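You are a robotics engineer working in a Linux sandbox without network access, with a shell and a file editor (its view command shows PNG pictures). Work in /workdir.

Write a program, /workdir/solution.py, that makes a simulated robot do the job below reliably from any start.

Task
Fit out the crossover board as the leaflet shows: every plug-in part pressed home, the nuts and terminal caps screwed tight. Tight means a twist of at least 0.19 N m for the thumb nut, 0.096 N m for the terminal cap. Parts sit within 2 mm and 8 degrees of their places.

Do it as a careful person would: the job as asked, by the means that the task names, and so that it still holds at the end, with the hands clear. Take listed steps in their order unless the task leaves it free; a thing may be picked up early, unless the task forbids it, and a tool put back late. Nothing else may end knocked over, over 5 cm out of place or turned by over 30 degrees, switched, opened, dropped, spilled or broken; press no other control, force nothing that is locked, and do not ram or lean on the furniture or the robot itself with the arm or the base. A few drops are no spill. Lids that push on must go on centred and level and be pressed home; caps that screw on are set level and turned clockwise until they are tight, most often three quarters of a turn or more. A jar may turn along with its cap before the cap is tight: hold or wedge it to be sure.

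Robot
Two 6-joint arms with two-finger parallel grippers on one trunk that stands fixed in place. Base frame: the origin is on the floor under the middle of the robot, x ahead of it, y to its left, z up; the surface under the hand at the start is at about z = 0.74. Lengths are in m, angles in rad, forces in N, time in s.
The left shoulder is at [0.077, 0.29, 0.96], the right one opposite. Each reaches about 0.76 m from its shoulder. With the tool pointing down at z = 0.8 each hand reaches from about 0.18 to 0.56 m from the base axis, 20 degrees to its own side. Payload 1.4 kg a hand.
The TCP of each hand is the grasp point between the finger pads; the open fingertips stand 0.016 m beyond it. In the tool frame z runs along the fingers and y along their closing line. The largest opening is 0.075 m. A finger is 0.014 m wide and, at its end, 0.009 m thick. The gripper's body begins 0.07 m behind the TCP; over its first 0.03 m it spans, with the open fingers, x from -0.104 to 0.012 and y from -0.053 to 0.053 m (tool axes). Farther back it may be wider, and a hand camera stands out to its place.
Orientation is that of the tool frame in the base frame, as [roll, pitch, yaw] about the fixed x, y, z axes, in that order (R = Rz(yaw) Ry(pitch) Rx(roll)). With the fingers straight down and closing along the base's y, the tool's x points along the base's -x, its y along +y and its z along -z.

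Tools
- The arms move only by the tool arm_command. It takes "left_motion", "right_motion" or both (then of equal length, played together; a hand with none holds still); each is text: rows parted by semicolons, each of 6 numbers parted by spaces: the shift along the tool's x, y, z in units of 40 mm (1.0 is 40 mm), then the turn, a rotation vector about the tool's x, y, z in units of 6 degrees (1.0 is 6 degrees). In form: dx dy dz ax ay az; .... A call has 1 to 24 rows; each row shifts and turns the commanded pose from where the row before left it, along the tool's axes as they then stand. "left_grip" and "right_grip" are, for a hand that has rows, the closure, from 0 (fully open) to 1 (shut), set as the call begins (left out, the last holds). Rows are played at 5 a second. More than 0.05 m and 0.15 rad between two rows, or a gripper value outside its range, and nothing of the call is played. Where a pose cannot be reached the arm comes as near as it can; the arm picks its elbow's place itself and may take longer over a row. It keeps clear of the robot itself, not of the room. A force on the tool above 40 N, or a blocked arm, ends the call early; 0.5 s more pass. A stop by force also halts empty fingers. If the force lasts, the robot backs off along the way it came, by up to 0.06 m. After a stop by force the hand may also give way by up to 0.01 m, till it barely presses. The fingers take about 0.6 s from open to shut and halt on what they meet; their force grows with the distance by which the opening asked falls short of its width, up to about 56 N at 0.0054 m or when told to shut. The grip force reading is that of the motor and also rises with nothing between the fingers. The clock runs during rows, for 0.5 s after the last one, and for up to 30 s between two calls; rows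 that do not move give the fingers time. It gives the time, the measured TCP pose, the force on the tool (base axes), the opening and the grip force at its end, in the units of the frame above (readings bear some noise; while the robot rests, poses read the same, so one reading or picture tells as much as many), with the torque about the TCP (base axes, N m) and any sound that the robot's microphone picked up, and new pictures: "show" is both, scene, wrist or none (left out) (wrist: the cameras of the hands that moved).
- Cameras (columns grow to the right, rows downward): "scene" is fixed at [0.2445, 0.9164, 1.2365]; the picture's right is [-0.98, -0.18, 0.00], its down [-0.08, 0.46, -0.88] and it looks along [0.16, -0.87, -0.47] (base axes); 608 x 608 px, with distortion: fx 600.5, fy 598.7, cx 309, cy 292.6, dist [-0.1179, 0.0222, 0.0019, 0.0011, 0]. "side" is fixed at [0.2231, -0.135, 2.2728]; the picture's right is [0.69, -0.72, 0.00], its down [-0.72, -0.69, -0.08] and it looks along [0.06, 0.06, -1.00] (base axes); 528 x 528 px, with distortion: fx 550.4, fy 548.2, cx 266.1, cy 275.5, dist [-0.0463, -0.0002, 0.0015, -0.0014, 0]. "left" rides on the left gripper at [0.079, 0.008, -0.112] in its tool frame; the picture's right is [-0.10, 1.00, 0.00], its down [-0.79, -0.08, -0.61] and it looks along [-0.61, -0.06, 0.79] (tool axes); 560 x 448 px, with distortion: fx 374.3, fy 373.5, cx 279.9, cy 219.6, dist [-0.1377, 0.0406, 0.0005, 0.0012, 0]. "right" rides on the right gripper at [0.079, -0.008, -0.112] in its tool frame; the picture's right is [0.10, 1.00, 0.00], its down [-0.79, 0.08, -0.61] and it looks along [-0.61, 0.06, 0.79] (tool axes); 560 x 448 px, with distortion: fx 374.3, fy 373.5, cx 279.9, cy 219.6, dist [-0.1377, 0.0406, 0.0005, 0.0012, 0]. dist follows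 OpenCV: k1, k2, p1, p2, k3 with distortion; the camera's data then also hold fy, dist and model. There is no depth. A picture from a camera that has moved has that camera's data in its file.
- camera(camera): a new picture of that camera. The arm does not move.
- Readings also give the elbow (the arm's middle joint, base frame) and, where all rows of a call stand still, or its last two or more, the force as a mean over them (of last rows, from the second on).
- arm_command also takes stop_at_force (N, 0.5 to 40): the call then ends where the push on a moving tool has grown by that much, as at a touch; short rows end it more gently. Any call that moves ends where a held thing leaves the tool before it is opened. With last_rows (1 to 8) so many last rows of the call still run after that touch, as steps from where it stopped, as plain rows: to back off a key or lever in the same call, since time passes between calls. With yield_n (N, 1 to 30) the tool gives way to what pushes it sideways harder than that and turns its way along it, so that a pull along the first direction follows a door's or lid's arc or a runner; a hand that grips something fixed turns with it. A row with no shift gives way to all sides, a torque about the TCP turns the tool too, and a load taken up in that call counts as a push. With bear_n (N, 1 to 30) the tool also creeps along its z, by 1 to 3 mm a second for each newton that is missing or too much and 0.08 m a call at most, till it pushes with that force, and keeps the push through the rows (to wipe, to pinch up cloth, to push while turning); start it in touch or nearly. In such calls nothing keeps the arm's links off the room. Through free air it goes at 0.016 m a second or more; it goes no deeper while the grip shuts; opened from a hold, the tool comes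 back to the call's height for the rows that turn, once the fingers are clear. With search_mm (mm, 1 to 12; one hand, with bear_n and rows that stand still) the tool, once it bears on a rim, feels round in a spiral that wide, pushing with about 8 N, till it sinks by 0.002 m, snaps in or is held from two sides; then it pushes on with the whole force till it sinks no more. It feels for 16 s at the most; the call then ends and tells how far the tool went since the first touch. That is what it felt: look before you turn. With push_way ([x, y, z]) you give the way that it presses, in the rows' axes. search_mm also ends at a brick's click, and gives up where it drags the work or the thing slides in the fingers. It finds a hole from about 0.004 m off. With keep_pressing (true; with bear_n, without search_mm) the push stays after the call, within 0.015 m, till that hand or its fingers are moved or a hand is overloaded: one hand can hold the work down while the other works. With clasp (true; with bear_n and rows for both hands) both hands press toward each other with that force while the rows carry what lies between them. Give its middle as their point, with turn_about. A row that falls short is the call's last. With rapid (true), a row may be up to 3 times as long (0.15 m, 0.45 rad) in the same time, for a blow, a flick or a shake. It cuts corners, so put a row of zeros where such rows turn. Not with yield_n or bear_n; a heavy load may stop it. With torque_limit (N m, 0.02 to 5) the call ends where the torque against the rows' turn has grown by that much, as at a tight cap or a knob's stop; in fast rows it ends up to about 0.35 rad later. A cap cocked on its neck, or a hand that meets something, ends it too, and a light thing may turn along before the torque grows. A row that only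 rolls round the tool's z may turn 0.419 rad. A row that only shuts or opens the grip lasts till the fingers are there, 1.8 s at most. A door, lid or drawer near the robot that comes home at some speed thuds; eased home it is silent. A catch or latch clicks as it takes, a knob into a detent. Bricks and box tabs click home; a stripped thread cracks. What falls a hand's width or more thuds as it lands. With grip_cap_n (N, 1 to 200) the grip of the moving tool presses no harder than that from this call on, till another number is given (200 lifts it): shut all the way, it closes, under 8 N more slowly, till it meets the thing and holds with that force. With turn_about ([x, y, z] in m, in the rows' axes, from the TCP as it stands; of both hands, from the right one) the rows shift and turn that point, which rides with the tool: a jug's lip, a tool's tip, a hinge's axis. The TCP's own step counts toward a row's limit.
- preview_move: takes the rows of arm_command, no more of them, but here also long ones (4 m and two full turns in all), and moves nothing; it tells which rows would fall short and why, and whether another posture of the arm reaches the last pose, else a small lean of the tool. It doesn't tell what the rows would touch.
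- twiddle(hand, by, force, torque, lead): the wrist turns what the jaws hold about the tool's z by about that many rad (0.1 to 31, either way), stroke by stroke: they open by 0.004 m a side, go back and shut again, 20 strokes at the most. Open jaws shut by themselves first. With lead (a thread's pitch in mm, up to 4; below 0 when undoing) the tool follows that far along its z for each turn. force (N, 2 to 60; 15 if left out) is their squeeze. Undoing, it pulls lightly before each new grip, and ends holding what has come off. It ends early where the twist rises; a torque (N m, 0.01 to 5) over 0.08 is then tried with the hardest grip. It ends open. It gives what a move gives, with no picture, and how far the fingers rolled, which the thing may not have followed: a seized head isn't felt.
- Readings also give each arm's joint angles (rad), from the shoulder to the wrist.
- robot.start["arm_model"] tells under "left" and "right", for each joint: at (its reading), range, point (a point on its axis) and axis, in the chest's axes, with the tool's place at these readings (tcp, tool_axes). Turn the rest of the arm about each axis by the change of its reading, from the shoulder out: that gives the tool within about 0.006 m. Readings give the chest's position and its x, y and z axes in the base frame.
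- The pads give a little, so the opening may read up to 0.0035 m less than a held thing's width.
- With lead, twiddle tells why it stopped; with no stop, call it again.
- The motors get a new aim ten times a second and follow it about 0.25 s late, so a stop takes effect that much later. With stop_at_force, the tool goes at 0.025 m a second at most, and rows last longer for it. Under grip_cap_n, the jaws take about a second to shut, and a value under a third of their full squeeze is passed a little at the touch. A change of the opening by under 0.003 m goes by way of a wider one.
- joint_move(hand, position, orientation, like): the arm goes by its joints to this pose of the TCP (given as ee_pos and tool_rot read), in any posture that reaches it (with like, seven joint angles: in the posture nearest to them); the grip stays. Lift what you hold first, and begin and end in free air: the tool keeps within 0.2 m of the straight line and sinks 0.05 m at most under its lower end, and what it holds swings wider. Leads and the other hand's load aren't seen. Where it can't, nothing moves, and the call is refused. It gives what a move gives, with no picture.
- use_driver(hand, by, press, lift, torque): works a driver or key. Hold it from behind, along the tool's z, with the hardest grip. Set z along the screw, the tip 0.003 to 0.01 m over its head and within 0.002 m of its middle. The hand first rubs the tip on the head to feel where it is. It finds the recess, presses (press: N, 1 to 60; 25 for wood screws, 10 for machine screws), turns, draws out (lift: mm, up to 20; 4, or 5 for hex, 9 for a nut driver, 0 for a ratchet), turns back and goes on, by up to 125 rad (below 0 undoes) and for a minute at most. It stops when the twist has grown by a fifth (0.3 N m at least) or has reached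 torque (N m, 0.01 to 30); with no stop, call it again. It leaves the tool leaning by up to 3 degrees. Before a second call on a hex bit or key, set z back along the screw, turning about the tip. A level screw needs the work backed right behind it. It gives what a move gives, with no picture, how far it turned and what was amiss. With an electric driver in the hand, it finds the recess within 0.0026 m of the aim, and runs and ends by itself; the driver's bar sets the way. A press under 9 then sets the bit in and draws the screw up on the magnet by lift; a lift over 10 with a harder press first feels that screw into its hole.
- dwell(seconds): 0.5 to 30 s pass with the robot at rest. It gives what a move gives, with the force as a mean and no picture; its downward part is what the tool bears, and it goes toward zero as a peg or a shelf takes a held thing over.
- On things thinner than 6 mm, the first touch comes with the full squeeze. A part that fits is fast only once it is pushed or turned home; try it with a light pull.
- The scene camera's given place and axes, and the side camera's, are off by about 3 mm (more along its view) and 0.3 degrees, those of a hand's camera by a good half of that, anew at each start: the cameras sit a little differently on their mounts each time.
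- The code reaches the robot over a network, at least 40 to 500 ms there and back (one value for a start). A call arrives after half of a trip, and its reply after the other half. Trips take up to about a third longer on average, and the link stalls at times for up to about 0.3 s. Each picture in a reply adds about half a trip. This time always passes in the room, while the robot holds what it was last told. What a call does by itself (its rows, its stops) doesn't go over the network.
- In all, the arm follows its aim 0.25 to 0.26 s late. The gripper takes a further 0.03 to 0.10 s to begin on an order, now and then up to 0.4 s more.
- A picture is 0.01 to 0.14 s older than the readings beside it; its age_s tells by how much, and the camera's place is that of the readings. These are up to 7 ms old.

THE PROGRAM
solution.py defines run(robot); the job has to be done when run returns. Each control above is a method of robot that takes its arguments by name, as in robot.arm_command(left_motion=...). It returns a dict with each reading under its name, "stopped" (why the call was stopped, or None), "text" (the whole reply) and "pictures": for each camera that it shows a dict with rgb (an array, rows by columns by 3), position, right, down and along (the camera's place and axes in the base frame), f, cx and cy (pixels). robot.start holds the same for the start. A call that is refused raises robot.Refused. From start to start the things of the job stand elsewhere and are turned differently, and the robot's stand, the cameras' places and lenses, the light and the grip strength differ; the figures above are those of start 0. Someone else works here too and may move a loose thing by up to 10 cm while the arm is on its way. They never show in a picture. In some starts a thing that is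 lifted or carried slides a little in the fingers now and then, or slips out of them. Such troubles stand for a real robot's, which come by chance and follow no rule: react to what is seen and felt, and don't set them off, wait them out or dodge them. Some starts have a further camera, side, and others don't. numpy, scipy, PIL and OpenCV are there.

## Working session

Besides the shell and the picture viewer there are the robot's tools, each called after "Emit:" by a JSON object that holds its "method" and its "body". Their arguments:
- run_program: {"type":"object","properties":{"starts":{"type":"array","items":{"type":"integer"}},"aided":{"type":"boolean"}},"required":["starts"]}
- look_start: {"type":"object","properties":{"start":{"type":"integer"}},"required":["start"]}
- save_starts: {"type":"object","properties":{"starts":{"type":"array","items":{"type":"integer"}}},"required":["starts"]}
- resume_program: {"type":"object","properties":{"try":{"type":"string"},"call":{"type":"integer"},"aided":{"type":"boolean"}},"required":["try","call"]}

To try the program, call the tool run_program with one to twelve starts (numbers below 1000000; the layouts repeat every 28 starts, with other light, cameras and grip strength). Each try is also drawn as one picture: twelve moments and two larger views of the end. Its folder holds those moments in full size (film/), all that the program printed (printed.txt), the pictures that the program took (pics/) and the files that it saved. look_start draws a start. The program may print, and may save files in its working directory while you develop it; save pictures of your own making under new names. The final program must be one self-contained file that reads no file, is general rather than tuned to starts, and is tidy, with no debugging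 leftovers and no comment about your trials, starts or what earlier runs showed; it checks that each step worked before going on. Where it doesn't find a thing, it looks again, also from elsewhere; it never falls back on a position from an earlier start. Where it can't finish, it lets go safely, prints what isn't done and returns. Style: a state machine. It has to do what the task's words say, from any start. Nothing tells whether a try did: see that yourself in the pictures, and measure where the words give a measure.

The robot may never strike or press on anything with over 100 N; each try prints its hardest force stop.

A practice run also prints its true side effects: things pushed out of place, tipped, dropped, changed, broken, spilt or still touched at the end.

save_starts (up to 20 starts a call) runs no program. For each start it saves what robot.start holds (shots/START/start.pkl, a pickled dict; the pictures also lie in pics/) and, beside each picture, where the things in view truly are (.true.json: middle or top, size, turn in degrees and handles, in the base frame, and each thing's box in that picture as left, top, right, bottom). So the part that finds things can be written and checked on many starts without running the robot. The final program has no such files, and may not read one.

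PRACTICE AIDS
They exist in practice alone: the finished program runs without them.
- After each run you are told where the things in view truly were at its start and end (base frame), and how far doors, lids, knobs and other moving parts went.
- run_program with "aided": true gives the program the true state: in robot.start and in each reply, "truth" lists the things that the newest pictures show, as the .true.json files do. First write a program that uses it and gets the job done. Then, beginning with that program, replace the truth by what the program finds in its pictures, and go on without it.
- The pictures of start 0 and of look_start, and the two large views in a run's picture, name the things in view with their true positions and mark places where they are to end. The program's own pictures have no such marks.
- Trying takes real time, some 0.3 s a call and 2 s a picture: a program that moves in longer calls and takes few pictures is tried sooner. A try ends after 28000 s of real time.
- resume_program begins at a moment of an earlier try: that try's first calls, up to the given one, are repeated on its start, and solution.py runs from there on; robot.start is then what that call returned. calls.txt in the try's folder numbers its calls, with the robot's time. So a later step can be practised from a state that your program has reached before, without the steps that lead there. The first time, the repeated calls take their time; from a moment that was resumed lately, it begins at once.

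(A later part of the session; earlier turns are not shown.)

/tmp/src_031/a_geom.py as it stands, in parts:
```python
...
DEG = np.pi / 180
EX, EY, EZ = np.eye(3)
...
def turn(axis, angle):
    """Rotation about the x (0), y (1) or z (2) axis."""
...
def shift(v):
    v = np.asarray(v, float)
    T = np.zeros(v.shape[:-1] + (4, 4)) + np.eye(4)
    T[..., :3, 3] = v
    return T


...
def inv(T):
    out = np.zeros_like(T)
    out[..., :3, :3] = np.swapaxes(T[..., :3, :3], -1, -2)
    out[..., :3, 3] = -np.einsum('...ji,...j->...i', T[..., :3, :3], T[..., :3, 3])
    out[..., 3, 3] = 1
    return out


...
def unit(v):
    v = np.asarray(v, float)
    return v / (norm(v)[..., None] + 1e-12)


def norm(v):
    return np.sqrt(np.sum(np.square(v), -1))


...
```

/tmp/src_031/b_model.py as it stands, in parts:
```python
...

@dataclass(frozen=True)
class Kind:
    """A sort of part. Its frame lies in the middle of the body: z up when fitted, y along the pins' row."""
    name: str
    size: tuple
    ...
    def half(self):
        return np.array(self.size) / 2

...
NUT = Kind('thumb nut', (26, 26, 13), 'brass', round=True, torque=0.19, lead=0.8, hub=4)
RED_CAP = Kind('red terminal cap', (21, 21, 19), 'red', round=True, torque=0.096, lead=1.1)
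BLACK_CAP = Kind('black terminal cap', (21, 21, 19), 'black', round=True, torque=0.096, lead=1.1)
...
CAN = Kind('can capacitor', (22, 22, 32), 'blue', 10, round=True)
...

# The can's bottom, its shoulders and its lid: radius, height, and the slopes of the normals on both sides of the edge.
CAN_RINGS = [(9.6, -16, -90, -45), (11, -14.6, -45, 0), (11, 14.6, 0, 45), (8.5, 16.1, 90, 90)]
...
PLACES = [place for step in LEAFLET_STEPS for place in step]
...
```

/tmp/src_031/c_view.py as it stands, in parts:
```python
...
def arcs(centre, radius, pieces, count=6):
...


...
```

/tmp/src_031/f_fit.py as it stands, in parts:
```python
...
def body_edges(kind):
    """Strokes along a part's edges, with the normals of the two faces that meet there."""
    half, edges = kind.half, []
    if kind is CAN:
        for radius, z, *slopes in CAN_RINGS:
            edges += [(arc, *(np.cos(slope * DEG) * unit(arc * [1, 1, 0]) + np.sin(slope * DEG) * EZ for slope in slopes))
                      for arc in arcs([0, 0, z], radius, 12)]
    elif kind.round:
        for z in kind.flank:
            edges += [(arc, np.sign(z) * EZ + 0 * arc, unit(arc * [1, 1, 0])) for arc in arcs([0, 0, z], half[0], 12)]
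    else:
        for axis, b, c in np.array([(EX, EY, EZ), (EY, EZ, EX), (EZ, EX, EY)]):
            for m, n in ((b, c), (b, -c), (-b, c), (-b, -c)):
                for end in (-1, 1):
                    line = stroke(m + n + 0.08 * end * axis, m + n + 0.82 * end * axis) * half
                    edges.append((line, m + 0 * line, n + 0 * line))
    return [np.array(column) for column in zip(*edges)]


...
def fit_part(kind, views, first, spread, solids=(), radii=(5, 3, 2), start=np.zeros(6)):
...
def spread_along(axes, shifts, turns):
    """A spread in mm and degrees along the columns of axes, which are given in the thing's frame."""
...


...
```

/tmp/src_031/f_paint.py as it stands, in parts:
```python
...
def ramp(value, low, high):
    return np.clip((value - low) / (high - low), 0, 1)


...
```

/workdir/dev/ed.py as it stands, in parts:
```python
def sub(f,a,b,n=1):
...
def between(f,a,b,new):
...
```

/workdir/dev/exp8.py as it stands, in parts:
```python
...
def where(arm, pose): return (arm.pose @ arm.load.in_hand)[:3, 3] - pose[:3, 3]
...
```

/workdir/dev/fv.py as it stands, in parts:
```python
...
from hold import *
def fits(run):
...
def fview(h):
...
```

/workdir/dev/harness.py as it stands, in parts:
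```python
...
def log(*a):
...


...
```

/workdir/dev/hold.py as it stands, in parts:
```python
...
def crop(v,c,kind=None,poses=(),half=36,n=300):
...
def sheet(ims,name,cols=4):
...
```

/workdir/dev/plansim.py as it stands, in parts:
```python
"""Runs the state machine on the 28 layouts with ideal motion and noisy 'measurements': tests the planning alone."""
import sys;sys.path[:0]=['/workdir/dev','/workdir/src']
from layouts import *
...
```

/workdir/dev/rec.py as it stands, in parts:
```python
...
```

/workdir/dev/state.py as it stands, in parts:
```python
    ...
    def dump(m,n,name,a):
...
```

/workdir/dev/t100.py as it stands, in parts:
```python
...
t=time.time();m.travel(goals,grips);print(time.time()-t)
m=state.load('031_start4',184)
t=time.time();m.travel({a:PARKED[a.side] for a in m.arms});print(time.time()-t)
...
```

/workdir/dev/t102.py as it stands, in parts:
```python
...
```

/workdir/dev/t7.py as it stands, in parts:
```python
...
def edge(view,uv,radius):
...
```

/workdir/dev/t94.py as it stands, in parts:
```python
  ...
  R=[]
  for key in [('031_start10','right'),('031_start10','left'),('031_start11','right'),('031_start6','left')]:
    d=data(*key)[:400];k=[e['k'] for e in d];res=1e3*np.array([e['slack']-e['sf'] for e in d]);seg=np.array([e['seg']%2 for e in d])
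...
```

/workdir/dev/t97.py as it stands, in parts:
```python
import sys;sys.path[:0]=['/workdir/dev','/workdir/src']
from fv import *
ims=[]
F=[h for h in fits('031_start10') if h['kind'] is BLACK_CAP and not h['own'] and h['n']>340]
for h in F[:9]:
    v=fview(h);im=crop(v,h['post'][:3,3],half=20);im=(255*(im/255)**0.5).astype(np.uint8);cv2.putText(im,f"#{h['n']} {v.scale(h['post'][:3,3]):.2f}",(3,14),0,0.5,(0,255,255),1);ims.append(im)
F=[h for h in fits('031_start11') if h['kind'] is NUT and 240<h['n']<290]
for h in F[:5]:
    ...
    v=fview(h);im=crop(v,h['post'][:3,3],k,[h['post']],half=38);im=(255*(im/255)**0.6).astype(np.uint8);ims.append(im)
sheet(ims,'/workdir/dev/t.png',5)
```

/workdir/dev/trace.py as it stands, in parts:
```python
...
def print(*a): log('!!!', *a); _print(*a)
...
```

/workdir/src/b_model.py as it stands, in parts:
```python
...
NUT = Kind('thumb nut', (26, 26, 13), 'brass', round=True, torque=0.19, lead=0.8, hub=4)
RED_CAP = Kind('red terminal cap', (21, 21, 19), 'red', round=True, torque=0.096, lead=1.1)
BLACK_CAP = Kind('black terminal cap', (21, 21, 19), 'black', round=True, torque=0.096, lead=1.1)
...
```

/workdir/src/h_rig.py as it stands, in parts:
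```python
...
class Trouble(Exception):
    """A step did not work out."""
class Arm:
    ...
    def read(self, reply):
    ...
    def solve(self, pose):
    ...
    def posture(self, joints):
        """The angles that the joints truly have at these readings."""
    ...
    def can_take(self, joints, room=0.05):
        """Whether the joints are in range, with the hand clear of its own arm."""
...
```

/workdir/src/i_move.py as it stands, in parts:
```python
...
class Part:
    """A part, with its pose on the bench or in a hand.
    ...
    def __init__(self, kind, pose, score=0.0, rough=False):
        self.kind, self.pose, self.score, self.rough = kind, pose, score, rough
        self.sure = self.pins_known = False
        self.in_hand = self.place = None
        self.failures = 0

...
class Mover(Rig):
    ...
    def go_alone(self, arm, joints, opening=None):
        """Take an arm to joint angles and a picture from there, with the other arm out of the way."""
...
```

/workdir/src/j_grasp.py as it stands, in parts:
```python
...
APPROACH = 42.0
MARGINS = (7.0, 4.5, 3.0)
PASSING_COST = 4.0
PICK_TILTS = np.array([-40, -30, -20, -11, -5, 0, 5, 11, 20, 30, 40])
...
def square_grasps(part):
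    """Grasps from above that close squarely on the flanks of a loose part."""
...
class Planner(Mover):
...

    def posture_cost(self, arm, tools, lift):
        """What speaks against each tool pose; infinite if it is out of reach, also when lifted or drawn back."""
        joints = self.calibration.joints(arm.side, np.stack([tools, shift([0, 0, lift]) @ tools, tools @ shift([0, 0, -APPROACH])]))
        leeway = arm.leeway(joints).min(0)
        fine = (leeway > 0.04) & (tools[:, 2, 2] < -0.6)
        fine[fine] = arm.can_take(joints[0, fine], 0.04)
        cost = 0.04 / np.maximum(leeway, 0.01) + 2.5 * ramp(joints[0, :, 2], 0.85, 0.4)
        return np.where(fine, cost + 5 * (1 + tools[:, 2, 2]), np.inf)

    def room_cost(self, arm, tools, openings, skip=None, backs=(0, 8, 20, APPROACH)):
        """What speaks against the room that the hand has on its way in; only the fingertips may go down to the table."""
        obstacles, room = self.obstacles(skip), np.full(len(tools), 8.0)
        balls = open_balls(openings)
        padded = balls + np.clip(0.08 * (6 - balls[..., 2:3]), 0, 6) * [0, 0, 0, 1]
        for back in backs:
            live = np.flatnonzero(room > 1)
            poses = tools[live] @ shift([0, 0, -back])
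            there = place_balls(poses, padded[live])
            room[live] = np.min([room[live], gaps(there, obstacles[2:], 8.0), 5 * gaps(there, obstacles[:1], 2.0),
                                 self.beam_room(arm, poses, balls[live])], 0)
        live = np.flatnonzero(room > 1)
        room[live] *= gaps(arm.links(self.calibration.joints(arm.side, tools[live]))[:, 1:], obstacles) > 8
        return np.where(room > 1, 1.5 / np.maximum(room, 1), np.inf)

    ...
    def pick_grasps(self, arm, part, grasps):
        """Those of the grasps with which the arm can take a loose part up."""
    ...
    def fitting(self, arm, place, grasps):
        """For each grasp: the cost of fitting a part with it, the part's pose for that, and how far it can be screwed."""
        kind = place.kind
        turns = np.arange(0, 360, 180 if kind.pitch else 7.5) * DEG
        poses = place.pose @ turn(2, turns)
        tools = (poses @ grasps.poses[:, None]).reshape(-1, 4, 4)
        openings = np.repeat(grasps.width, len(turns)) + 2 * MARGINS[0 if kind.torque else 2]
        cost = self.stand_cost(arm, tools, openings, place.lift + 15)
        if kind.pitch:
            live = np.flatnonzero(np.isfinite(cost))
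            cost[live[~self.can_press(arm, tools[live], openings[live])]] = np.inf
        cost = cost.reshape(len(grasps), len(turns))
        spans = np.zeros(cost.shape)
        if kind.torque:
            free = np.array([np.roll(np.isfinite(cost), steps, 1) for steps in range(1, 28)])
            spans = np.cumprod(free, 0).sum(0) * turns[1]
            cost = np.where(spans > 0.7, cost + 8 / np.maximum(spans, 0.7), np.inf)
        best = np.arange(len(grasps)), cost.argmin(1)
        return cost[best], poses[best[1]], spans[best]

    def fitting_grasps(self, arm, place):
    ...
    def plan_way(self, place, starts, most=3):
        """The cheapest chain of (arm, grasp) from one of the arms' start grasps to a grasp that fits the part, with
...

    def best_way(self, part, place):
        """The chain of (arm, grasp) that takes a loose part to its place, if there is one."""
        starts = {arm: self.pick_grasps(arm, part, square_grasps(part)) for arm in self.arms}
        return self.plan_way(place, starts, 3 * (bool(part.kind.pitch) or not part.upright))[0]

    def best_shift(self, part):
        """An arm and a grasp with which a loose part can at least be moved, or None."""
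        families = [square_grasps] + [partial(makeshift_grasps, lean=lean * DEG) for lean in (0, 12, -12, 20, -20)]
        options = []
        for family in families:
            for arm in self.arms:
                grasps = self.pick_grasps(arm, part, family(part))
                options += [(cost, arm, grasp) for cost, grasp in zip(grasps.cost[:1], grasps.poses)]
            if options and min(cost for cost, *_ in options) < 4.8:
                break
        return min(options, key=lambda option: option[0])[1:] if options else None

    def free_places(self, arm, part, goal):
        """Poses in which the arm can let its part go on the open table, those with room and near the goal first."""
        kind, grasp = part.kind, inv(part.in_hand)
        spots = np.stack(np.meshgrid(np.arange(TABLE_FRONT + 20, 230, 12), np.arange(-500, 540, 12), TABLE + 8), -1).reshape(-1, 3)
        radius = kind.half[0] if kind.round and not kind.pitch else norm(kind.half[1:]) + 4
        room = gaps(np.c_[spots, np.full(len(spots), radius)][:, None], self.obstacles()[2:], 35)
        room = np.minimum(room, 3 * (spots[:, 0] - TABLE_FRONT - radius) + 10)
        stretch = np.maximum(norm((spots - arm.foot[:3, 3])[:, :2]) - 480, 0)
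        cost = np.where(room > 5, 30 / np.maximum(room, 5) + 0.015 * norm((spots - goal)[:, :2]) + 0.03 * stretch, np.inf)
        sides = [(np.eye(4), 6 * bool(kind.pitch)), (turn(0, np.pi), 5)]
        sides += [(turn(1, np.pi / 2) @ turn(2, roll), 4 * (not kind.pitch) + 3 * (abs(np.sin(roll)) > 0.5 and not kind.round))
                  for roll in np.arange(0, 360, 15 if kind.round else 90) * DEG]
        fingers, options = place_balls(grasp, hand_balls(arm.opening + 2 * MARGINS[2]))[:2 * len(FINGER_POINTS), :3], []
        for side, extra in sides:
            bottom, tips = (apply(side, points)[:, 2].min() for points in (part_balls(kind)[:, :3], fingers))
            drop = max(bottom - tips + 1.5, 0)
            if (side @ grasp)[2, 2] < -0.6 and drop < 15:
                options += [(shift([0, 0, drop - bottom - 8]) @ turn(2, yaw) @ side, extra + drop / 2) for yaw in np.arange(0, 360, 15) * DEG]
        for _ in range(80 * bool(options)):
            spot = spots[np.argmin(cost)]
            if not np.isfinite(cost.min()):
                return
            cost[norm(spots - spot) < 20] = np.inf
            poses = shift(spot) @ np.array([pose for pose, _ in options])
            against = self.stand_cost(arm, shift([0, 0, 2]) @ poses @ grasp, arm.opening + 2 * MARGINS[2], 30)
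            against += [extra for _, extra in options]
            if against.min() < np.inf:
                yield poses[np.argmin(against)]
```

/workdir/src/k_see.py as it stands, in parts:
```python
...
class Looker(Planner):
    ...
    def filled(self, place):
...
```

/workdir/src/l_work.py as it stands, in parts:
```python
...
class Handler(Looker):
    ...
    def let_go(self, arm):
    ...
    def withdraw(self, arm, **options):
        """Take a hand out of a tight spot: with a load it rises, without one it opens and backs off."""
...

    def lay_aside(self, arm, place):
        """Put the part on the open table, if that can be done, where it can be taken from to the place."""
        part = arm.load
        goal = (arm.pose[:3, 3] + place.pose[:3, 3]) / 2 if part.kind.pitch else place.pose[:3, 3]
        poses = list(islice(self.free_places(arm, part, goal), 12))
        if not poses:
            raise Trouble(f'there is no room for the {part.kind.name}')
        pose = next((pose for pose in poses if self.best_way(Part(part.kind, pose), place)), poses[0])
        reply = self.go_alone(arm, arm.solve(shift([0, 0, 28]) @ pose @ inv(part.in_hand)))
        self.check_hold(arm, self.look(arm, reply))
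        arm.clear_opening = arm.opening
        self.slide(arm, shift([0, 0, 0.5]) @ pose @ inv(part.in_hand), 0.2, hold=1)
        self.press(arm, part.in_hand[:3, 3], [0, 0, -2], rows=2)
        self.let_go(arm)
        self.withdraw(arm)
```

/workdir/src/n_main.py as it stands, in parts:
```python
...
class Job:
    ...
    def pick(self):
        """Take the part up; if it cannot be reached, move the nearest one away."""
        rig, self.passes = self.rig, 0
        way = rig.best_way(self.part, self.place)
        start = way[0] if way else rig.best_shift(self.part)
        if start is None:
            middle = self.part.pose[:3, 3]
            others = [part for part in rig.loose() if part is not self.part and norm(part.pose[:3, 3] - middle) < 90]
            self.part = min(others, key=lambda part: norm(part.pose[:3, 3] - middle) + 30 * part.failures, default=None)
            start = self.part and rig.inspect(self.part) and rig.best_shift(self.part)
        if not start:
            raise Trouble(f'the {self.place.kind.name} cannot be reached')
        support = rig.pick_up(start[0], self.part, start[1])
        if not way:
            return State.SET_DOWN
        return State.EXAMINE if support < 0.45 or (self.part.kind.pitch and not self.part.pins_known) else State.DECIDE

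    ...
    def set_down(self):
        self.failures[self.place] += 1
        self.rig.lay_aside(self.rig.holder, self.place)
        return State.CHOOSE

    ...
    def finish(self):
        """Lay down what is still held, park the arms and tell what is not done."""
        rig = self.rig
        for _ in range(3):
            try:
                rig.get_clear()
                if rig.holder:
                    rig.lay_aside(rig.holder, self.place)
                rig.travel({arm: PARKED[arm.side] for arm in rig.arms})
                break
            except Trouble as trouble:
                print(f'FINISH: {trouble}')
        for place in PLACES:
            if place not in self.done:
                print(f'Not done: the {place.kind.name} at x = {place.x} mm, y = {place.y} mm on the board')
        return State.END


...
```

```bash
cd /workdir; cat > /tmp/e5.py <<'E'
import sys;sys.path.insert(0,'/workdir/dev')
from ed import *
between('j_grasp.py','    def posture_cost(','    def room_cost(','''    def posture_cost(self, arm, tools, lift):
        """What speaks against each tool pose; infinite if it is out of reach, also when lifted or drawn back."""
        joints = self.calibration.joints(arm.side, np.stack([tools, shift([0, 0, lift]) @ tools, tools @ shift([0, 0, -APPROACH])]))
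        leeway, elbow = arm.leeway(joints).min(0), np.minimum(joints, arm.posture(joints))[..., 2].min(0)
        fine = (leeway > 0.04) & (tools[:, 2, 2] < -0.6)
        fine[fine] = arm.can_take(joints[0, fine], 0.04)
        cost = 0.08 / np.maximum(leeway, 0.01) + 10 * ramp(elbow, 0.9, 0.4) ** 2
        return np.where(fine, cost + 5 * (1 + tools[:, 2, 2]), np.inf)

''')
between('j_grasp.py','''        spans = np.zeros(cost.shape)''','''        best = np.arange''','''        spans = np.zeros(cost.shape)
        if kind.torque:
            worst = np.maximum.accumulate([np.roll(cost, steps, 1) for steps in range(28)])
            strokes = worst[6:] + 10 / turns[6:28, None, None]
            cost, spans = strokes.min(0), turns[6 + strokes.argmin(0)]
''')
sub('j_grasp.py','PASSING_COST = 4.0','PASSING_COST, RELAY_COST = 4.0, 5.5')
between('j_grasp.py','    def best_way(','    def best_shift(','''    def best_way(self, part, place):
        """The chain of (arm, grasp) that takes a loose part to its place, and its cost; none if it had better be moved first."""
        starts = {arm: self.pick_grasps(arm, part, square_grasps(part)) for arm in self.arms}
        if part.kind.pitch or not part.upright:
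            return self.plan_way(place, starts)
        way, cost = self.plan_way(place, starts, 0)
        pick, fit = (min(grasps.cost.min(initial=np.inf) for grasps in sets)
                     for sets in (starts.values(), (self.fitting_grasps(arm, place) for arm in self.arms)))
        return (way, cost) if cost < pick + fit + RELAY_COST * (1 + part.moves) else (None, np.inf)

''')
sub('j_grasp.py','''            if against.min() < np.inf:
''','''            if against.min() < np.inf:
                cost[norm(spots - spot) < 35] = np.inf
''')
sub('i_move.py','self.failures = 0','self.failures = self.moves = 0')
between('l_work.py','    def lay_aside(','        reply = self.go_alone(arm, arm.solve(shift([0, 0, 28])','''    def lay_aside(self, arm):
        """Put the part on the open table, where it can best be taken from to its place."""
        part, options = arm.load, []
        place = min((place for place in PLACES if place.kind is part.kind), key=lambda place: bool(self.filled(place)))
        goal = (arm.pose[:3, 3] + place.pose[:3, 3]) / 2 if part.kind.pitch else place.pose[:3, 3]
        for pose in islice(self.free_places(arm, part, goal), 14):
            options.append((self.best_way(Part(part.kind, pose), place)[1] + 0.15 * len(options), pose))
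            if np.isfinite([cost for cost, _ in options]).sum() > 5:
                break
        if not options:
            raise Trouble(f'there is no room for the {part.kind.name}')
        pose = min(options, key=lambda option: option[0])[1]
''')
sub('l_work.py','''        self.let_go(arm)
        self.withdraw(arm)
''','''        self.let_go(arm)
        part.moves += 1
        self.withdraw(arm)
''')
sub('n_main.py','way = rig.best_way(self.part, self.place)','way, _ = rig.best_way(self.part, self.place)')
sub('n_main.py','self.rig.lay_aside(self.rig.holder, self.place)','self.rig.lay_aside(self.rig.holder)')
sub('n_main.py','rig.lay_aside(rig.holder, self.place)','rig.lay_aside(rig.holder)')
E
python /tmp/e5.py; python dev/t102.py 1 4 7 18 2>&1 | cut -c1-200
```

```text
     large  105 least {'l': 0.8, 'r': 2.9} picks {'l': inf, 'r': 1.0} r cost 4.0 fit 1.6 tilt 40 leeway 0.64 elbow 1.00 span 0.0
     medium 20 least {'l': 1.1, 'r': 1.5} picks {'l': inf, 'r': 1.4} r cost 3.0 fit 1.1 tilt 30 leeway 0.78 elbow 1.14 span 0.0
     small  -55 least {'l': 1.7, 'r': 1.3} picks {'l': inf, 'r': 1.8} r cost 2.5 fit 0.7 tilt 20 leeway 0.76 elbow 1.12 span 0.0
     thumb  105 least {'l': 4.7, 'r': 19.4} picks {'l': 3.4, 'r': 1.6} l cost 8.1 fit 4.7 tilt 30 leeway 0.34 elbow 1.07 span 3.1
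     thumb  20 least {'l': 6.8, 'r': 9.4} picks {'l': inf, 'r': 1.6} r cost 11.1 fit 7.7 tilt 30 leeway 0.51 elbow 0.87 span 1.6
     thumb  -55 least {'l': 8.8, 'r': 6.9} picks {'l': 16.0, 'r': 1.7} r cost 7.8 fit 5.4 tilt 20 leeway 0.42 elbow 0.83 span 2.2
     red te -124 least {'l': 12.2, 'r': 4.1} picks {'l': 3.0, 'r': 1.2} r cost 4.8 fit 3.5 tilt 11 leeway 0.27 elbow 0.93 span 3.5
     black  -124 least {'l': 7.6, 'r': 3.7} picks {'l': 7.9, 'r': 2.1} r cost 6.5 fit 4.4 tilt 30 leeway 0.29 elbow 1.31 span 3.1
 1 done 8 picks 8 downs 0 passes 0 calls 146 room 0.03 cpu 3 {} 
     large  105 least {'l': 1.0, 'r': 1.3} picks {'l': inf, 'r': 1.1} r cost 2.7 fit 1.3 tilt 20 leeway 0.16 elbow 0.83 span 0.0
     medium 20 least {'l': 2.0, 'r': 1.1} picks {'l': 12.7, 'r': 1.1} r cost 1.7 fit 0.5 tilt 5 leeway 0.30 elbow 0.87 span 0.0
     small  -55 least {'l': 3.5, 'r': 1.0} picks {'l': inf, 'r': 1.3} r cost 1.9 fit 0.5 tilt 0 leeway 0.40 elbow 1.10 span 0.0
     thumb  105 least {'l': 7.3, 'r': 9.1} picks {'l': 1.9, 'r': 1.9} l cost 8.6 fit 6.1 tilt 20 leeway 0.41 elbow 0.79 span 2.1
     thumb  20 least {'l': 10.2, 'r': 6.7} picks {'l': inf, 'r': 1.6} r cost 7.4 fit 5.0 tilt 20 leeway 0.40 elbow 0.90 span 2.5
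     thumb  -55 least {'l': 20.9, 'r': 4.6} picks {'l': inf, 'r': 1.6} r cost 5.2 fit 3.5 tilt 5 leeway 0.33 elbow 1.11 span 3.5
     red te -124 least {'l': inf, 'r': 4.0} picks {'l': inf, 'r': 2.3} r cost 6.6 fit 4.3 tilt 30 leeway 0.26 elbow 1.10 span 3.3
     black  -124 least {'l': inf, 'r': 3.7} picks {'l': 3.1, 'r': 1.2} r cost 4.4 fit 3.2 tilt 0 leeway 0.40 elbow 1.62 span 3.5
 4 done 8 picks 8 downs 0 passes 0 calls 135 room 0.01 cpu 3 {} 
     large  105 least {'l': 1.1, 'r': inf} picks {'l': inf, 'r': 1.0} r cost 9.5 fit 7.0 tilt 40 leeway 0.20 elbow 0.59 span 0.0
     large  105 least {'l': 1.1, 'r': inf} picks {'l': 2.4, 'r': 1.0} l cost 4.0 fit 1.6 tilt 40 leeway 1.26 elbow 1.62 span 0.0
     medium 20 least {'l': 1.5, 'r': 2.0} picks {'l': inf, 'r': 2.1} r cost 4.3 fit 1.6 tilt 40 leeway 0.85 elbow 1.21 span 0.0
     small  -55 least {'l': 2.4, 'r': 1.7} picks {'l': 1.4, 'r': 1.4} r cost 3.3 fit 1.1 tilt 30 leeway 0.82 elbow 1.18 span 0.0
     thumb  105 least {'l': 7.7, 'r': inf} picks {'l': inf, 'r': 1.7} 
     thumb  105 least {'l': 7.7, 'r': inf} picks {'l': 1.8, 'r': 1.8} l cost 9.2 fit 5.8 tilt 30 leeway 0.49 elbow 0.90 span 2.2
     thumb  20 least {'l': 9.6, 'r': 13.0} picks {'l': inf, 'r': 6.0} r cost 14.8 fit 8.8 tilt 40 leeway 0.55 elbow 0.91 span 1.4
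     thumb  -55 least {'l': 13.4, 'r': 9.1} picks {'l': inf, 'r': 1.9} r cost 10.7 fit 7.3 tilt 30 leeway 0.53 elbow 0.89 span 1.7
     red te -124 least {'l': inf, 'r': 6.5} picks {'l': inf, 'r': 1.3} r cost 7.9 fit 5.8 tilt 30 leeway 0.56 elbow 0.92 span 2.1
     black  -124 least {'l': 12.7, 'r': 4.0} picks {'l': inf, 'r': 3.1} r cost 8.1 fit 5.1 tilt 40 leeway 0.45 elbow 1.12 span 2.9
 7 done 8 picks 10 downs 2 passes 0 calls 164 room 0.10 cpu 8 {} 
     large  105 least {'l': 0.9, 'r': inf} picks {'l': inf, 'r': 1.8} 
     large  105 least {'l': 0.9, 'r': inf} picks {'l': 1.9, 'r': 1.0} l cost 2.9 fit 1.0 tilt 30 leeway 1.15 elbow 1.71 span 0.0
     medium 20 least {'l': 1.4, 'r': 9.8} picks {'l': inf, 'r': 1.1} r cost 4.4 fit 1.7 tilt 40 leeway 0.50 elbow 0.86 span 0.0
     small  -55 least {'l': 1.8, 'r': 2.4} picks {'l': 1.9, 'r': 1.3} l cost 3.4 fit 1.1 tilt 30 leeway 0.75 elbow 1.34 span 0.0
     thumb  105 least {'l': 6.6, 'r': inf} picks {'l': inf, 'r': 1.7} 
     thumb  105 least {'l': 6.6, 'r': inf} picks {'l': 1.8, 'r': 1.8} l cost 7.4 fit 5.0 tilt 20 leeway 0.38 elbow 1.19 span 2.6
     thumb  20 least {'l': 8.0, 'r': inf} picks {'l': inf, 'r': 1.6} r cost 20.0 fit 15.0 tilt 40 leeway 0.26 elbow 0.62 span 1.0
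     thumb  20 least {'l': 8.0, 'r': inf} picks {'l': 3.6, 'r': 1.6} l cost 9.6 fit 5.9 tilt 30 leeway 0.57 elbow 1.22 span 2.1
     thumb  -55 least {'l': 9.4, 'r': 11.6} picks {'l': inf, 'r': 5.0} r cost 13.4 fit 8.1 tilt 40 leeway 0.58 elbow 0.94 span 1.6
     red te -124 least {'l': 14.9, 'r': 7.6} picks {'l': inf, 'r': 2.2} r cost 9.5 fit 7.4 tilt 30 leeway 0.44 elbow 0.80 span 1.7
     black  -124 least {'l': 7.7, 'r': 5.4} picks {'l': inf, 'r': 1.5} r cost 6.4 fit 4.8 tilt 20 leeway 0.43 elbow 0.91 span 2.5
18 done 8 picks 11 downs 3 passes 0 calls 176 room 0.06 cpu 8 {} 
```

```bash
cd /workdir; cat dev/hold.py | head -40; cat dev/t97.py; python - <<'E'
import sys;sys.path[:0]=['/workdir/dev','/workdir/src']
from fv import *
ims=[]
for run in ('031_start6','031_start10','031_start11','028_start3','028_start8'):
    for h in fits(run):
        if 'terminal' in h['kind'].name and not h['own'] and len(ims)<15:
            v=fview(h);im=crop(v,h['post'][:3,3],h['kind'],[h['post']],half=19)
            im=(255*(im/255)**0.6).astype(np.uint8)
            cv2.putText(im,f"{run[4:]} #{h['n']} {h['support']:.2f}",(3,14),0,0.5,(0,255,255),1);ims.append(im)
sheet(ims,'/workdir/dev/t.png',5)
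E
```

```text
import sys;sys.path[:0]=['/workdir/dev','/workdir/src']
from rec import calls,load
from n_main import *
import pickle
np.set_printoptions(precision=1,suppress=True,linewidth=200)
NAMED={k.name:k for k in KINDS}
def holds(run,kinds=None):
    C=calls(run);C=[c for c in C if isinstance(c[2],dict)];f=open(f'/workdir/runs/{run}/holds.pkl','rb');out=[]
    while True:
        try: h=pickle.load(f)
        except EOFError: break
        h['kind']=NAMED[h['kind']];h['run']=run
        if kinds and h['kind'] not in kinds: continue
        h['pic']=C[h['seq'][0]][2]['pictures'][h['seq'][1]];out.append(h)
    return out,C
def view_of(h):
    v=View(load(h['pic']),h['view']);v.free=hand_mask(v,h['mount'],h['opening']+2);v.hands=[Hand(*x) for x in h['hands']];return v
def crop(v,c,kind=None,poses=(),half=36,n=300):
    s=v.scale(c);uv=v.project(c);k=n/(2*half*s)
    M=np.array([[k,0,n/2-k*uv[0]],[0,k,n/2-k*uv[1]]]);im=cv2.warpAffine(v.rgb,M,(n,n),flags=cv2.INTER_CUBIC)[...,::-1].copy()
    for pose,col in zip(poses,((255,0,255),(0,255,0),(0,255,255))):
        st,seen=part_outline(kind,apply(inv(pose),v.eye));pts=apply(pose,st);seen=seen.copy();seen[seen]=v.in_sight(pts[seen],())
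        P=list(pts[seen][::2])+(list(apply(pose,pin_strokes(kind).reshape(-1,3))[::2]) if kind.pitch else [])
        for p in v.project(np.array(P))*k+M[:,2]: cv2.circle(im,tuple(p.round().astype(int)),1,col,-1)
    return im
def sheet(ims,name,cols=4):
    ims=ims+[0*ims[0]]*(-len(ims)%cols)
    cv2.imwrite(name,np.vstack([np.hstack(ims[i:i+cols]) for i in range(0,len(ims),cols)]))
if __name__=='__main__':
    ims=[]
    for run in sys.argv[2:]:
        for h in holds(run,[k for k in KINDS if sys.argv[1] in k.name])[0]:
            v=view_of(h);P=h['tool']@h['post'];im=crop(v,P[:3,3],h['kind'],[P]);cv2.putText(im,f"{run[9:]} #{h['n']} {h['support']:.2f}",(3,14),0,0.5,(0,255,255),1);ims.append(im)
    sheet(ims[:20],'/workdir/dev/t.png',5)
import sys;sys.path[:0]=['/workdir/dev','/workdir/src']
from fv import *
ims=[]
F=[h for h in fits('031_start10') if h['kind'] is BLACK_CAP and not h['own'] and h['n']>340]
for h in F[:9]:
    v=fview(h);im=crop(v,h['post'][:3,3],half=20);im=(255*(im/255)**0.5).astype(np.uint8);cv2.putText(im,f"#{h['n']} {v.scale(h['post'][:3,3]):.2f}",(3,14),0,0.5,(0,255,255),1);ims.append(im)
F=[h for h in fits('031_start11') if h['kind'] is NUT and 240<h['n']<290]
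for h in F[:5]:
    v=fview(h);im=crop(v,h['post'][:3,3],half=20);im=(255*(im/255)**0.6).astype(np.uint8);cv2.putText(im,f"#{h['n']}",(3,14),0,0.5,(0,255,255),1);ims.append(im)
F=[h for h in fits('031_start1') if h['kind'] is NUT and not h['own'] and h['n']>146]
for h in F[:3]:
    v=fview(h);im=crop(v,h['post'][:3,3],NUT,[h['post']],half=20);im=(255*(im/255)**0.6).astype(np.uint8);cv2.putText(im,f"#{h['n']}",(3,14),0,0.5,(0,255,255),1);ims.append(im)
for k in (LARGE_COIL,MEDIUM_COIL,SMALL_COIL):
    h=[h for h in fits('031_start11') if h['kind'] is k][0]
    v=fview(h);im=crop(v,h['post'][:3,3],k,[h['post']],half=38);im=(255*(im/255)**0.6).astype(np.uint8);ims.append(im)
sheet(ims,'/workdir/dev/t.png',5)
```

View /workdir/dev/t.png

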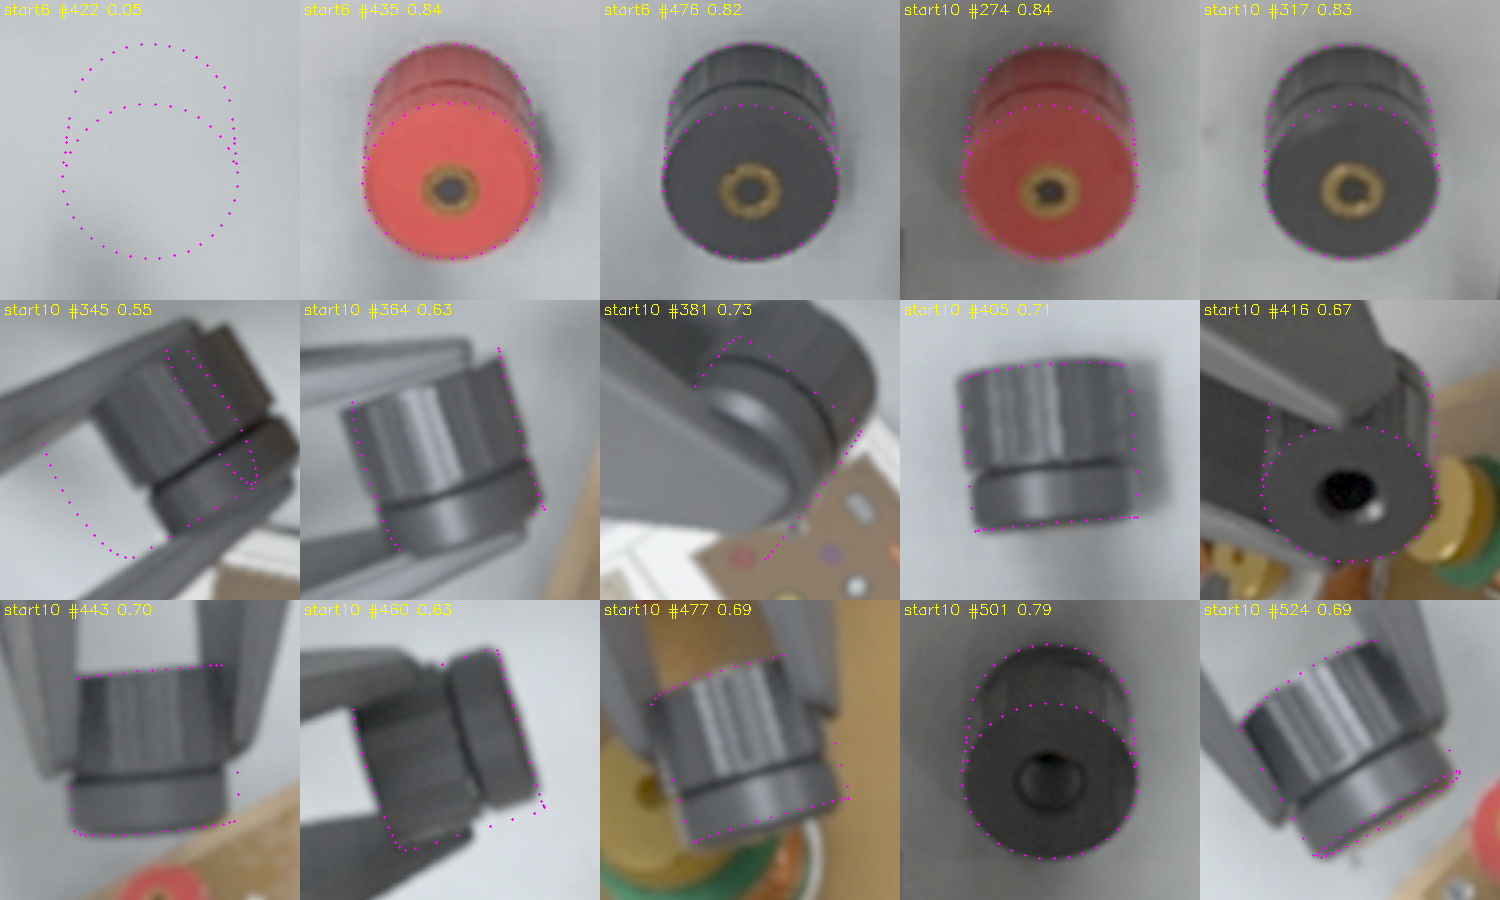

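```bash
cd /workdir; python - <<'E'
import sys;sys.path[:0]=['/workdir/dev','/workdir/src']
from fv import *
ims=[]
def add(h):
    v=fview(h);im=crop(v,h['post'][:3,3],h['kind'],[h['post']],half=19)
    im=(255*(im/255)**0.7).astype(np.uint8)
    cv2.putText(im,f"{h['run'][4:]} #{h['n']} {h['support']:.2f} t{h['truth']['tilt']}",(3,14),0,0.5,(0,255,255),1);ims.append(im)
F=[h for h in fits('031_start11') if h['kind'] is NUT]
for h in [h for h in F if h['truth']['tilt']>90][:5]: add(h)
for run in ('031_start6','031_start10','031_start4'):
    for h in [h for h in fits(run) if h['kind'] is NUT][:2]: add(h)
for h in [h for h in fits('031_start1') if h['kind'] is NUT and not h['own'] and h['n']>146][:4]: add(h)
sheet(ims,'/workdir/dev/t.png',5)
E
```

```text
(no output)
```

View /workdir/dev/t.png

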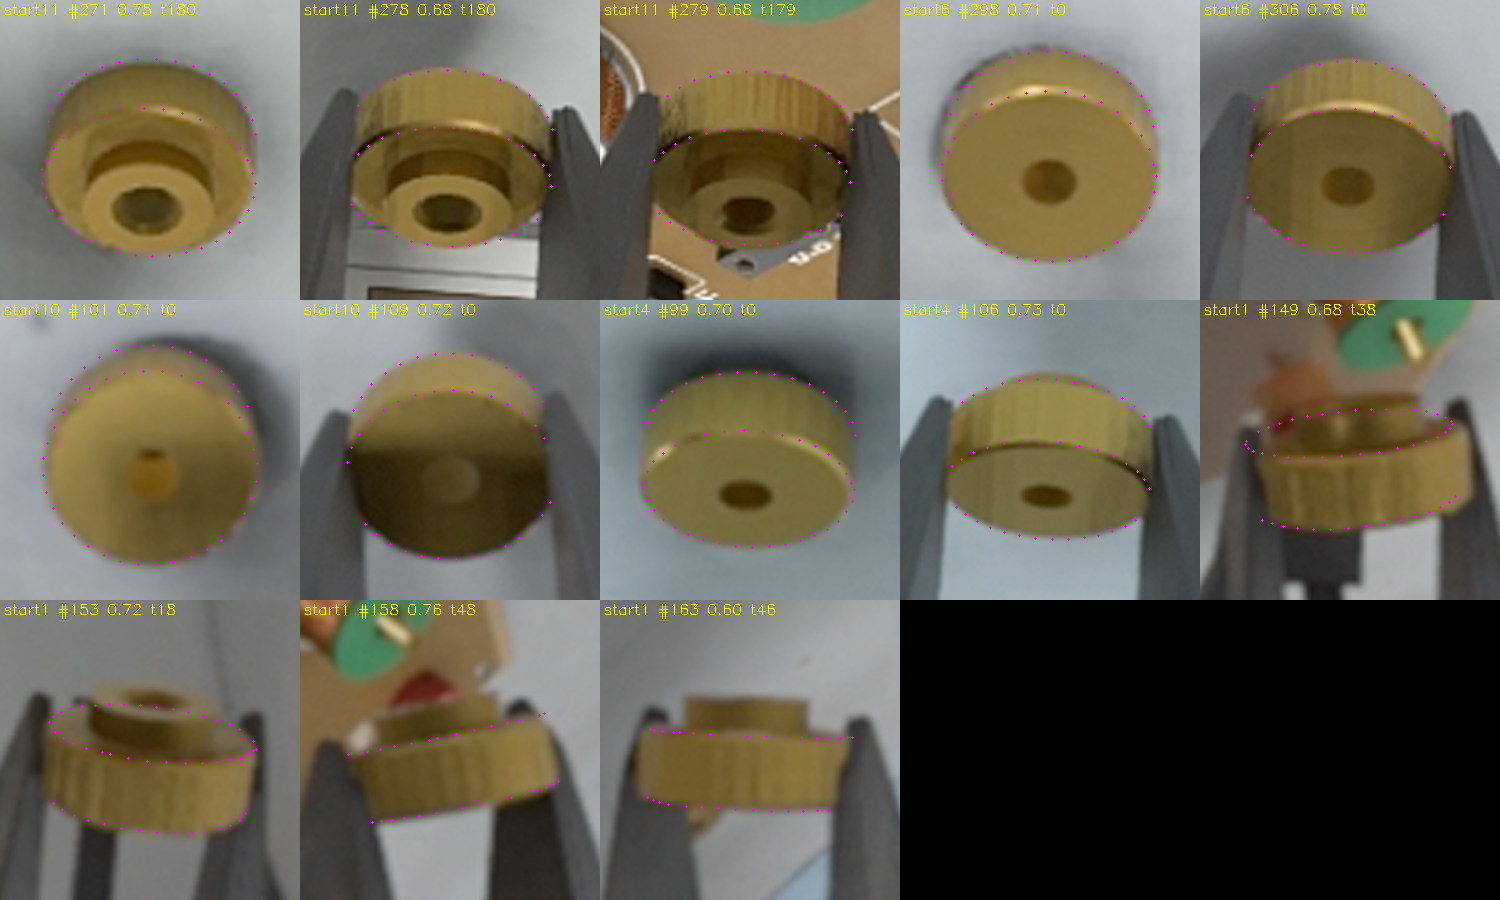

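```bash
cd /workdir; cat > /tmp/e6.py <<'E'
import sys;sys.path.insert(0,'/workdir/dev')
from ed import *
sub('b_model.py',"(21, 21, 19)","(21, 21, 20)",2)
between('b_model.py',"# The can's bottom","\n\n@dataclass(frozen=True)\nclass Place",'''# The edges of turned parts: radius, height, and the slopes of the normals on both sides of the edge.
CAP_RINGS = [(10.5, -10, -90, 0), (10.3, 10, 0, 90), (3.8, 10, 90, 90), (3.8, -10, -90, -90)]
RINGS = {CAN: [(9.6, -16, -90, -45), (11, -14.6, -45, 0), (11, 14.6, 0, 45), (8.5, 16.1, 90, 90)],
         NUT: [(13, -2.5, -90, 0), (13, 6.5, 0, 90), (3.2, 6.5, 90, 90), (7.7, -6.5, -90, -55), (4.2, -6.5, -90, -90)],
         RED_CAP: CAP_RINGS, BLACK_CAP: CAP_RINGS}
''')
between('f_fit.py',"    if kind is CAN:\n        for radius","    else:\n        for axis",'''    if kind.round:
        for radius, z, *slopes in RINGS.get(kind, [(half[0], -half[2], -90, 0), (half[0], half[2], 0, 90)]):
            edges += [(arc, *(np.cos(slope * DEG) * unit(arc * [1, 1, 0]) + np.sin(slope * DEG) * EZ for slope in slopes))
                      for arc in arcs([0, 0, z], radius, 12 if radius > 5 else 6)]
''')
E
python /tmp/e6.py; grep -n "def arcs" -A6 src/c_view.py; cat > dev/t103.py <<'E'
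import sys;sys.path[:0]=['/workdir/dev','/workdir/src']
from fv import *
import f_fit,re,collections
RUNS=[f'031_start{s}' for s in (1,4,6,7,10,11)]+[f'028_start{s}' for s in (3,5,6,8,23,26)]
def firsts(run):
    """Own-camera fits right after a pick."""
    txt=open(f'/workdir/runs/{run}/log.txt').read();ns=set()
    for m in re.finditer(r'    pick (?:.*\n){1,5}?    took #\d+ \w+ \[([\d.]+), ([\d.]+)\].*\n    refit #(\d+)',txt):
        if m[1]==m[2]: ns.add(int(m[3]))
    return [h for h in fits(run) if h['own'] and h['n'] in ns]
SIGHT=turn(1,-37.6*DEG)
def squared(kind,I):
    y=I[1,:3];flat=unit(y*[1,1,0]) if kind.round and abs(y[2])<0.7 else np.round(y)
    I=I.copy();I[:3,:3]=Rotation.from_rotvec(np.cross(I[:3,:3]@flat,EY)).as_matrix()@I[:3,:3];return I
if __name__=='__main__':
  out=collections.defaultdict(list);D=[]
  for run in RUNS:
    seen=collections.Counter()
    for h in firsts(run):
        k=h['kind'];seen[k]+=1
        if seen[k]>3: continue
        v=fview(h);I=squared(k,inv(h['tool'])@h['prior']);P=h['tool']@I
        D.append((h,I))
        pose,s,_=fit_part(k,[v],P,spread_along(inv(I)@SIGHT,(1,.3,.4),(.3,.5,.3)),(),(4,3,2))
        d=inv(SIGHT)[:3,:3]@(inv(h['tool'])@pose-I)[:3,3];r=Rotation.from_matrix((inv(h['tool'])@pose@inv(I))[:3,:3]).as_rotvec()/DEG
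        out[k.name].append([*d,r[1],s,h['support']])
        if s<h['support']-0.1 or abs(d[0])>1.5: print(run,h['n'],k.name,d,'%.2f %.2f'%(s,h['support']))
  np.set_printoptions(precision=2)
  for k,a in out.items(): a=np.array(a);print(f'{k:20s}',len(a),'mean',a.mean(0),'sd',a.std(0))
  pickle.dump([({**h,'kind':h['kind'].name},I) for h,I in D],open('/tmp/firsts.pkl','wb'))
E
python dev/t103.py
```

```text
92:def arcs(centre, radius, pieces, count=6):
93-    angles = 2 * np.pi * (np.arange(pieces)[:, None] + np.linspace(0.08, 0.92, count)) / pieces
94-    return list(np.asarray(centre) + radius * np.stack([np.cos(angles), np.sin(angles), 0 * angles], -1))
95-
96-
97-def normals(uv):
98-    """Unit normals to strokes of pixels."""
031_start1 73 medium coil [ 0.2 -0.1 -0. ] 0.50 0.65
031_start4 73 medium coil [ 0.2 -0.2  0. ] 0.53 0.67
031_start6 370 thumb nut [0.5 0.1 0. ] 0.64 0.81
031_start6 440 red terminal cap [ 0.4  0.1 -0. ] 0.61 0.79
031_start6 483 black terminal cap [ 0.1  0.1 -0. ] 0.60 0.75
031_start6 683 link plug [-0.6  0.1  0. ] 0.65 0.75
031_start6 716 cement resistor [ 0.1 -0.   0. ] 0.57 0.74
031_start6 979 load plug [ 0.3 -0.2 -0. ] 0.60 0.70
031_start7 130 small coil [-0.6  0.1 -0. ] 0.67 0.84
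031_start10 109 thumb nut [0.1 0.  0. ] 0.61 0.72
031_start10 163 thumb nut [-1.4  0.1  0.1] 0.64 0.76
031_start10 282 red terminal cap [ 0. -0.  0.] 0.52 0.80
031_start10 414 black terminal cap [0.3 0.  0. ] 0.30 0.73
031_start10 509 black terminal cap [ 0.3  0.1 -0. ] 0.63 0.78
031_start10 801 cement resistor [ 0.8  0.1 -0. ] 0.71 0.84
031_start10 883 cement resistor [-0.5 -0.1 -0. ] 0.56 0.70
031_start10 970 load plug [ 0.6  0.1 -0. ] 0.51 0.78
031_start10 1056 load plug [-0.5 -0.4  0.1] 0.67 0.77
031_start11 393 red terminal cap [ 0.4 -0.1  0. ] 0.63 0.83
031_start11 435 black terminal cap [ 0.3 -0.   0. ] 0.62 0.83
031_start11 541 box capacitor [-0.4 -0.1  0. ] 0.54 0.67
031_start11 592 can capacitor [-1.6 -0.1  0. ] 0.73 0.74
031_start11 669 cement resistor [ 0.1  0.  -0. ] 0.51 0.73
031_start11 880 cement resistor [-0.1  0.2  0. ] 0.68 0.80
031_start11 915 tweeter fuse [-0.1 -0.1  0. ] 0.70 0.80
028_start3 56 can capacitor [0.3 0.1 0.1] 0.42 0.65
028_start5 53 can capacitor [-0.8  0.2  0. ] 0.50 0.61
large coil           6 mean [-0.28  0.03 -0.    0.13  0.75  0.74] sd [0.33 0.07 0.01 0.29 0.04 0.07]
medium coil          8 mean [ 0.09 -0.01 -0.02 -0.13  0.7   0.72] sd [0.32 0.09 0.02 0.2  0.11 0.06]
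small coil           5 mean [-0.72 -0.1   0.01 -0.2   0.69  0.77] sd [0.49 0.11 0.03 0.12 0.02 0.03]
thumb nut            12 mean [-0.22  0.05  0.01  0.07  0.72  0.76] sd [0.52 0.11 0.03 0.12 0.07 0.03]
red terminal cap     3 mean [ 0.26 -0.01  0.01 -0.13  0.58  0.8 ] sd [0.15 0.07 0.02 0.16 0.05 0.02]
black terminal cap   5 mean [ 0.14  0.03 -0.01 -0.07  0.53  0.72] sd [0.22 0.06 0.01 0.11 0.12 0.11]
film capacitor       6 mean [ 0.06  0.08  0.04 -0.04  0.71  0.75] sd [0.34 0.09 0.01 0.11 0.05 0.03]
box capacitor        3 mean [-0.24  0.04  0.04 -0.03  0.66  0.72] sd [0.16 0.16 0.01 0.05 0.09 0.04]
can capacitor        10 mean [-0.27  0.    0.    0.08  0.7   0.74] sd [0.6  0.21 0.03 0.11 0.13 0.08]
link plug            3 mean [-0.36  0.11  0.04 -0.09  0.69  0.75] sd [0.59 0.07 0.01 0.04 0.03 0.03]
cement resistor      8 mean [ 0.03  0.07 -0.    0.04  0.64  0.75] sd [0.56 0.1  0.01 0.07 0.08 0.05]
power resistor       3 mean [ 0.01 -0.02  0.02  0.02  0.72  0.78] sd [0.31 0.08 0.01 0.11 0.01 0.02]
tweeter fuse         3 mean [-0.02 -0.1   0.01  0.06  0.68  0.74] sd [0.17 0.01 0.01 0.05 0.02 0.05]
load plug            4 mean [ 0.05 -0.11  0.02  0.07  0.62  0.74] sd [0.41 0.18 0.03 0.14 0.07 0.03]
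```

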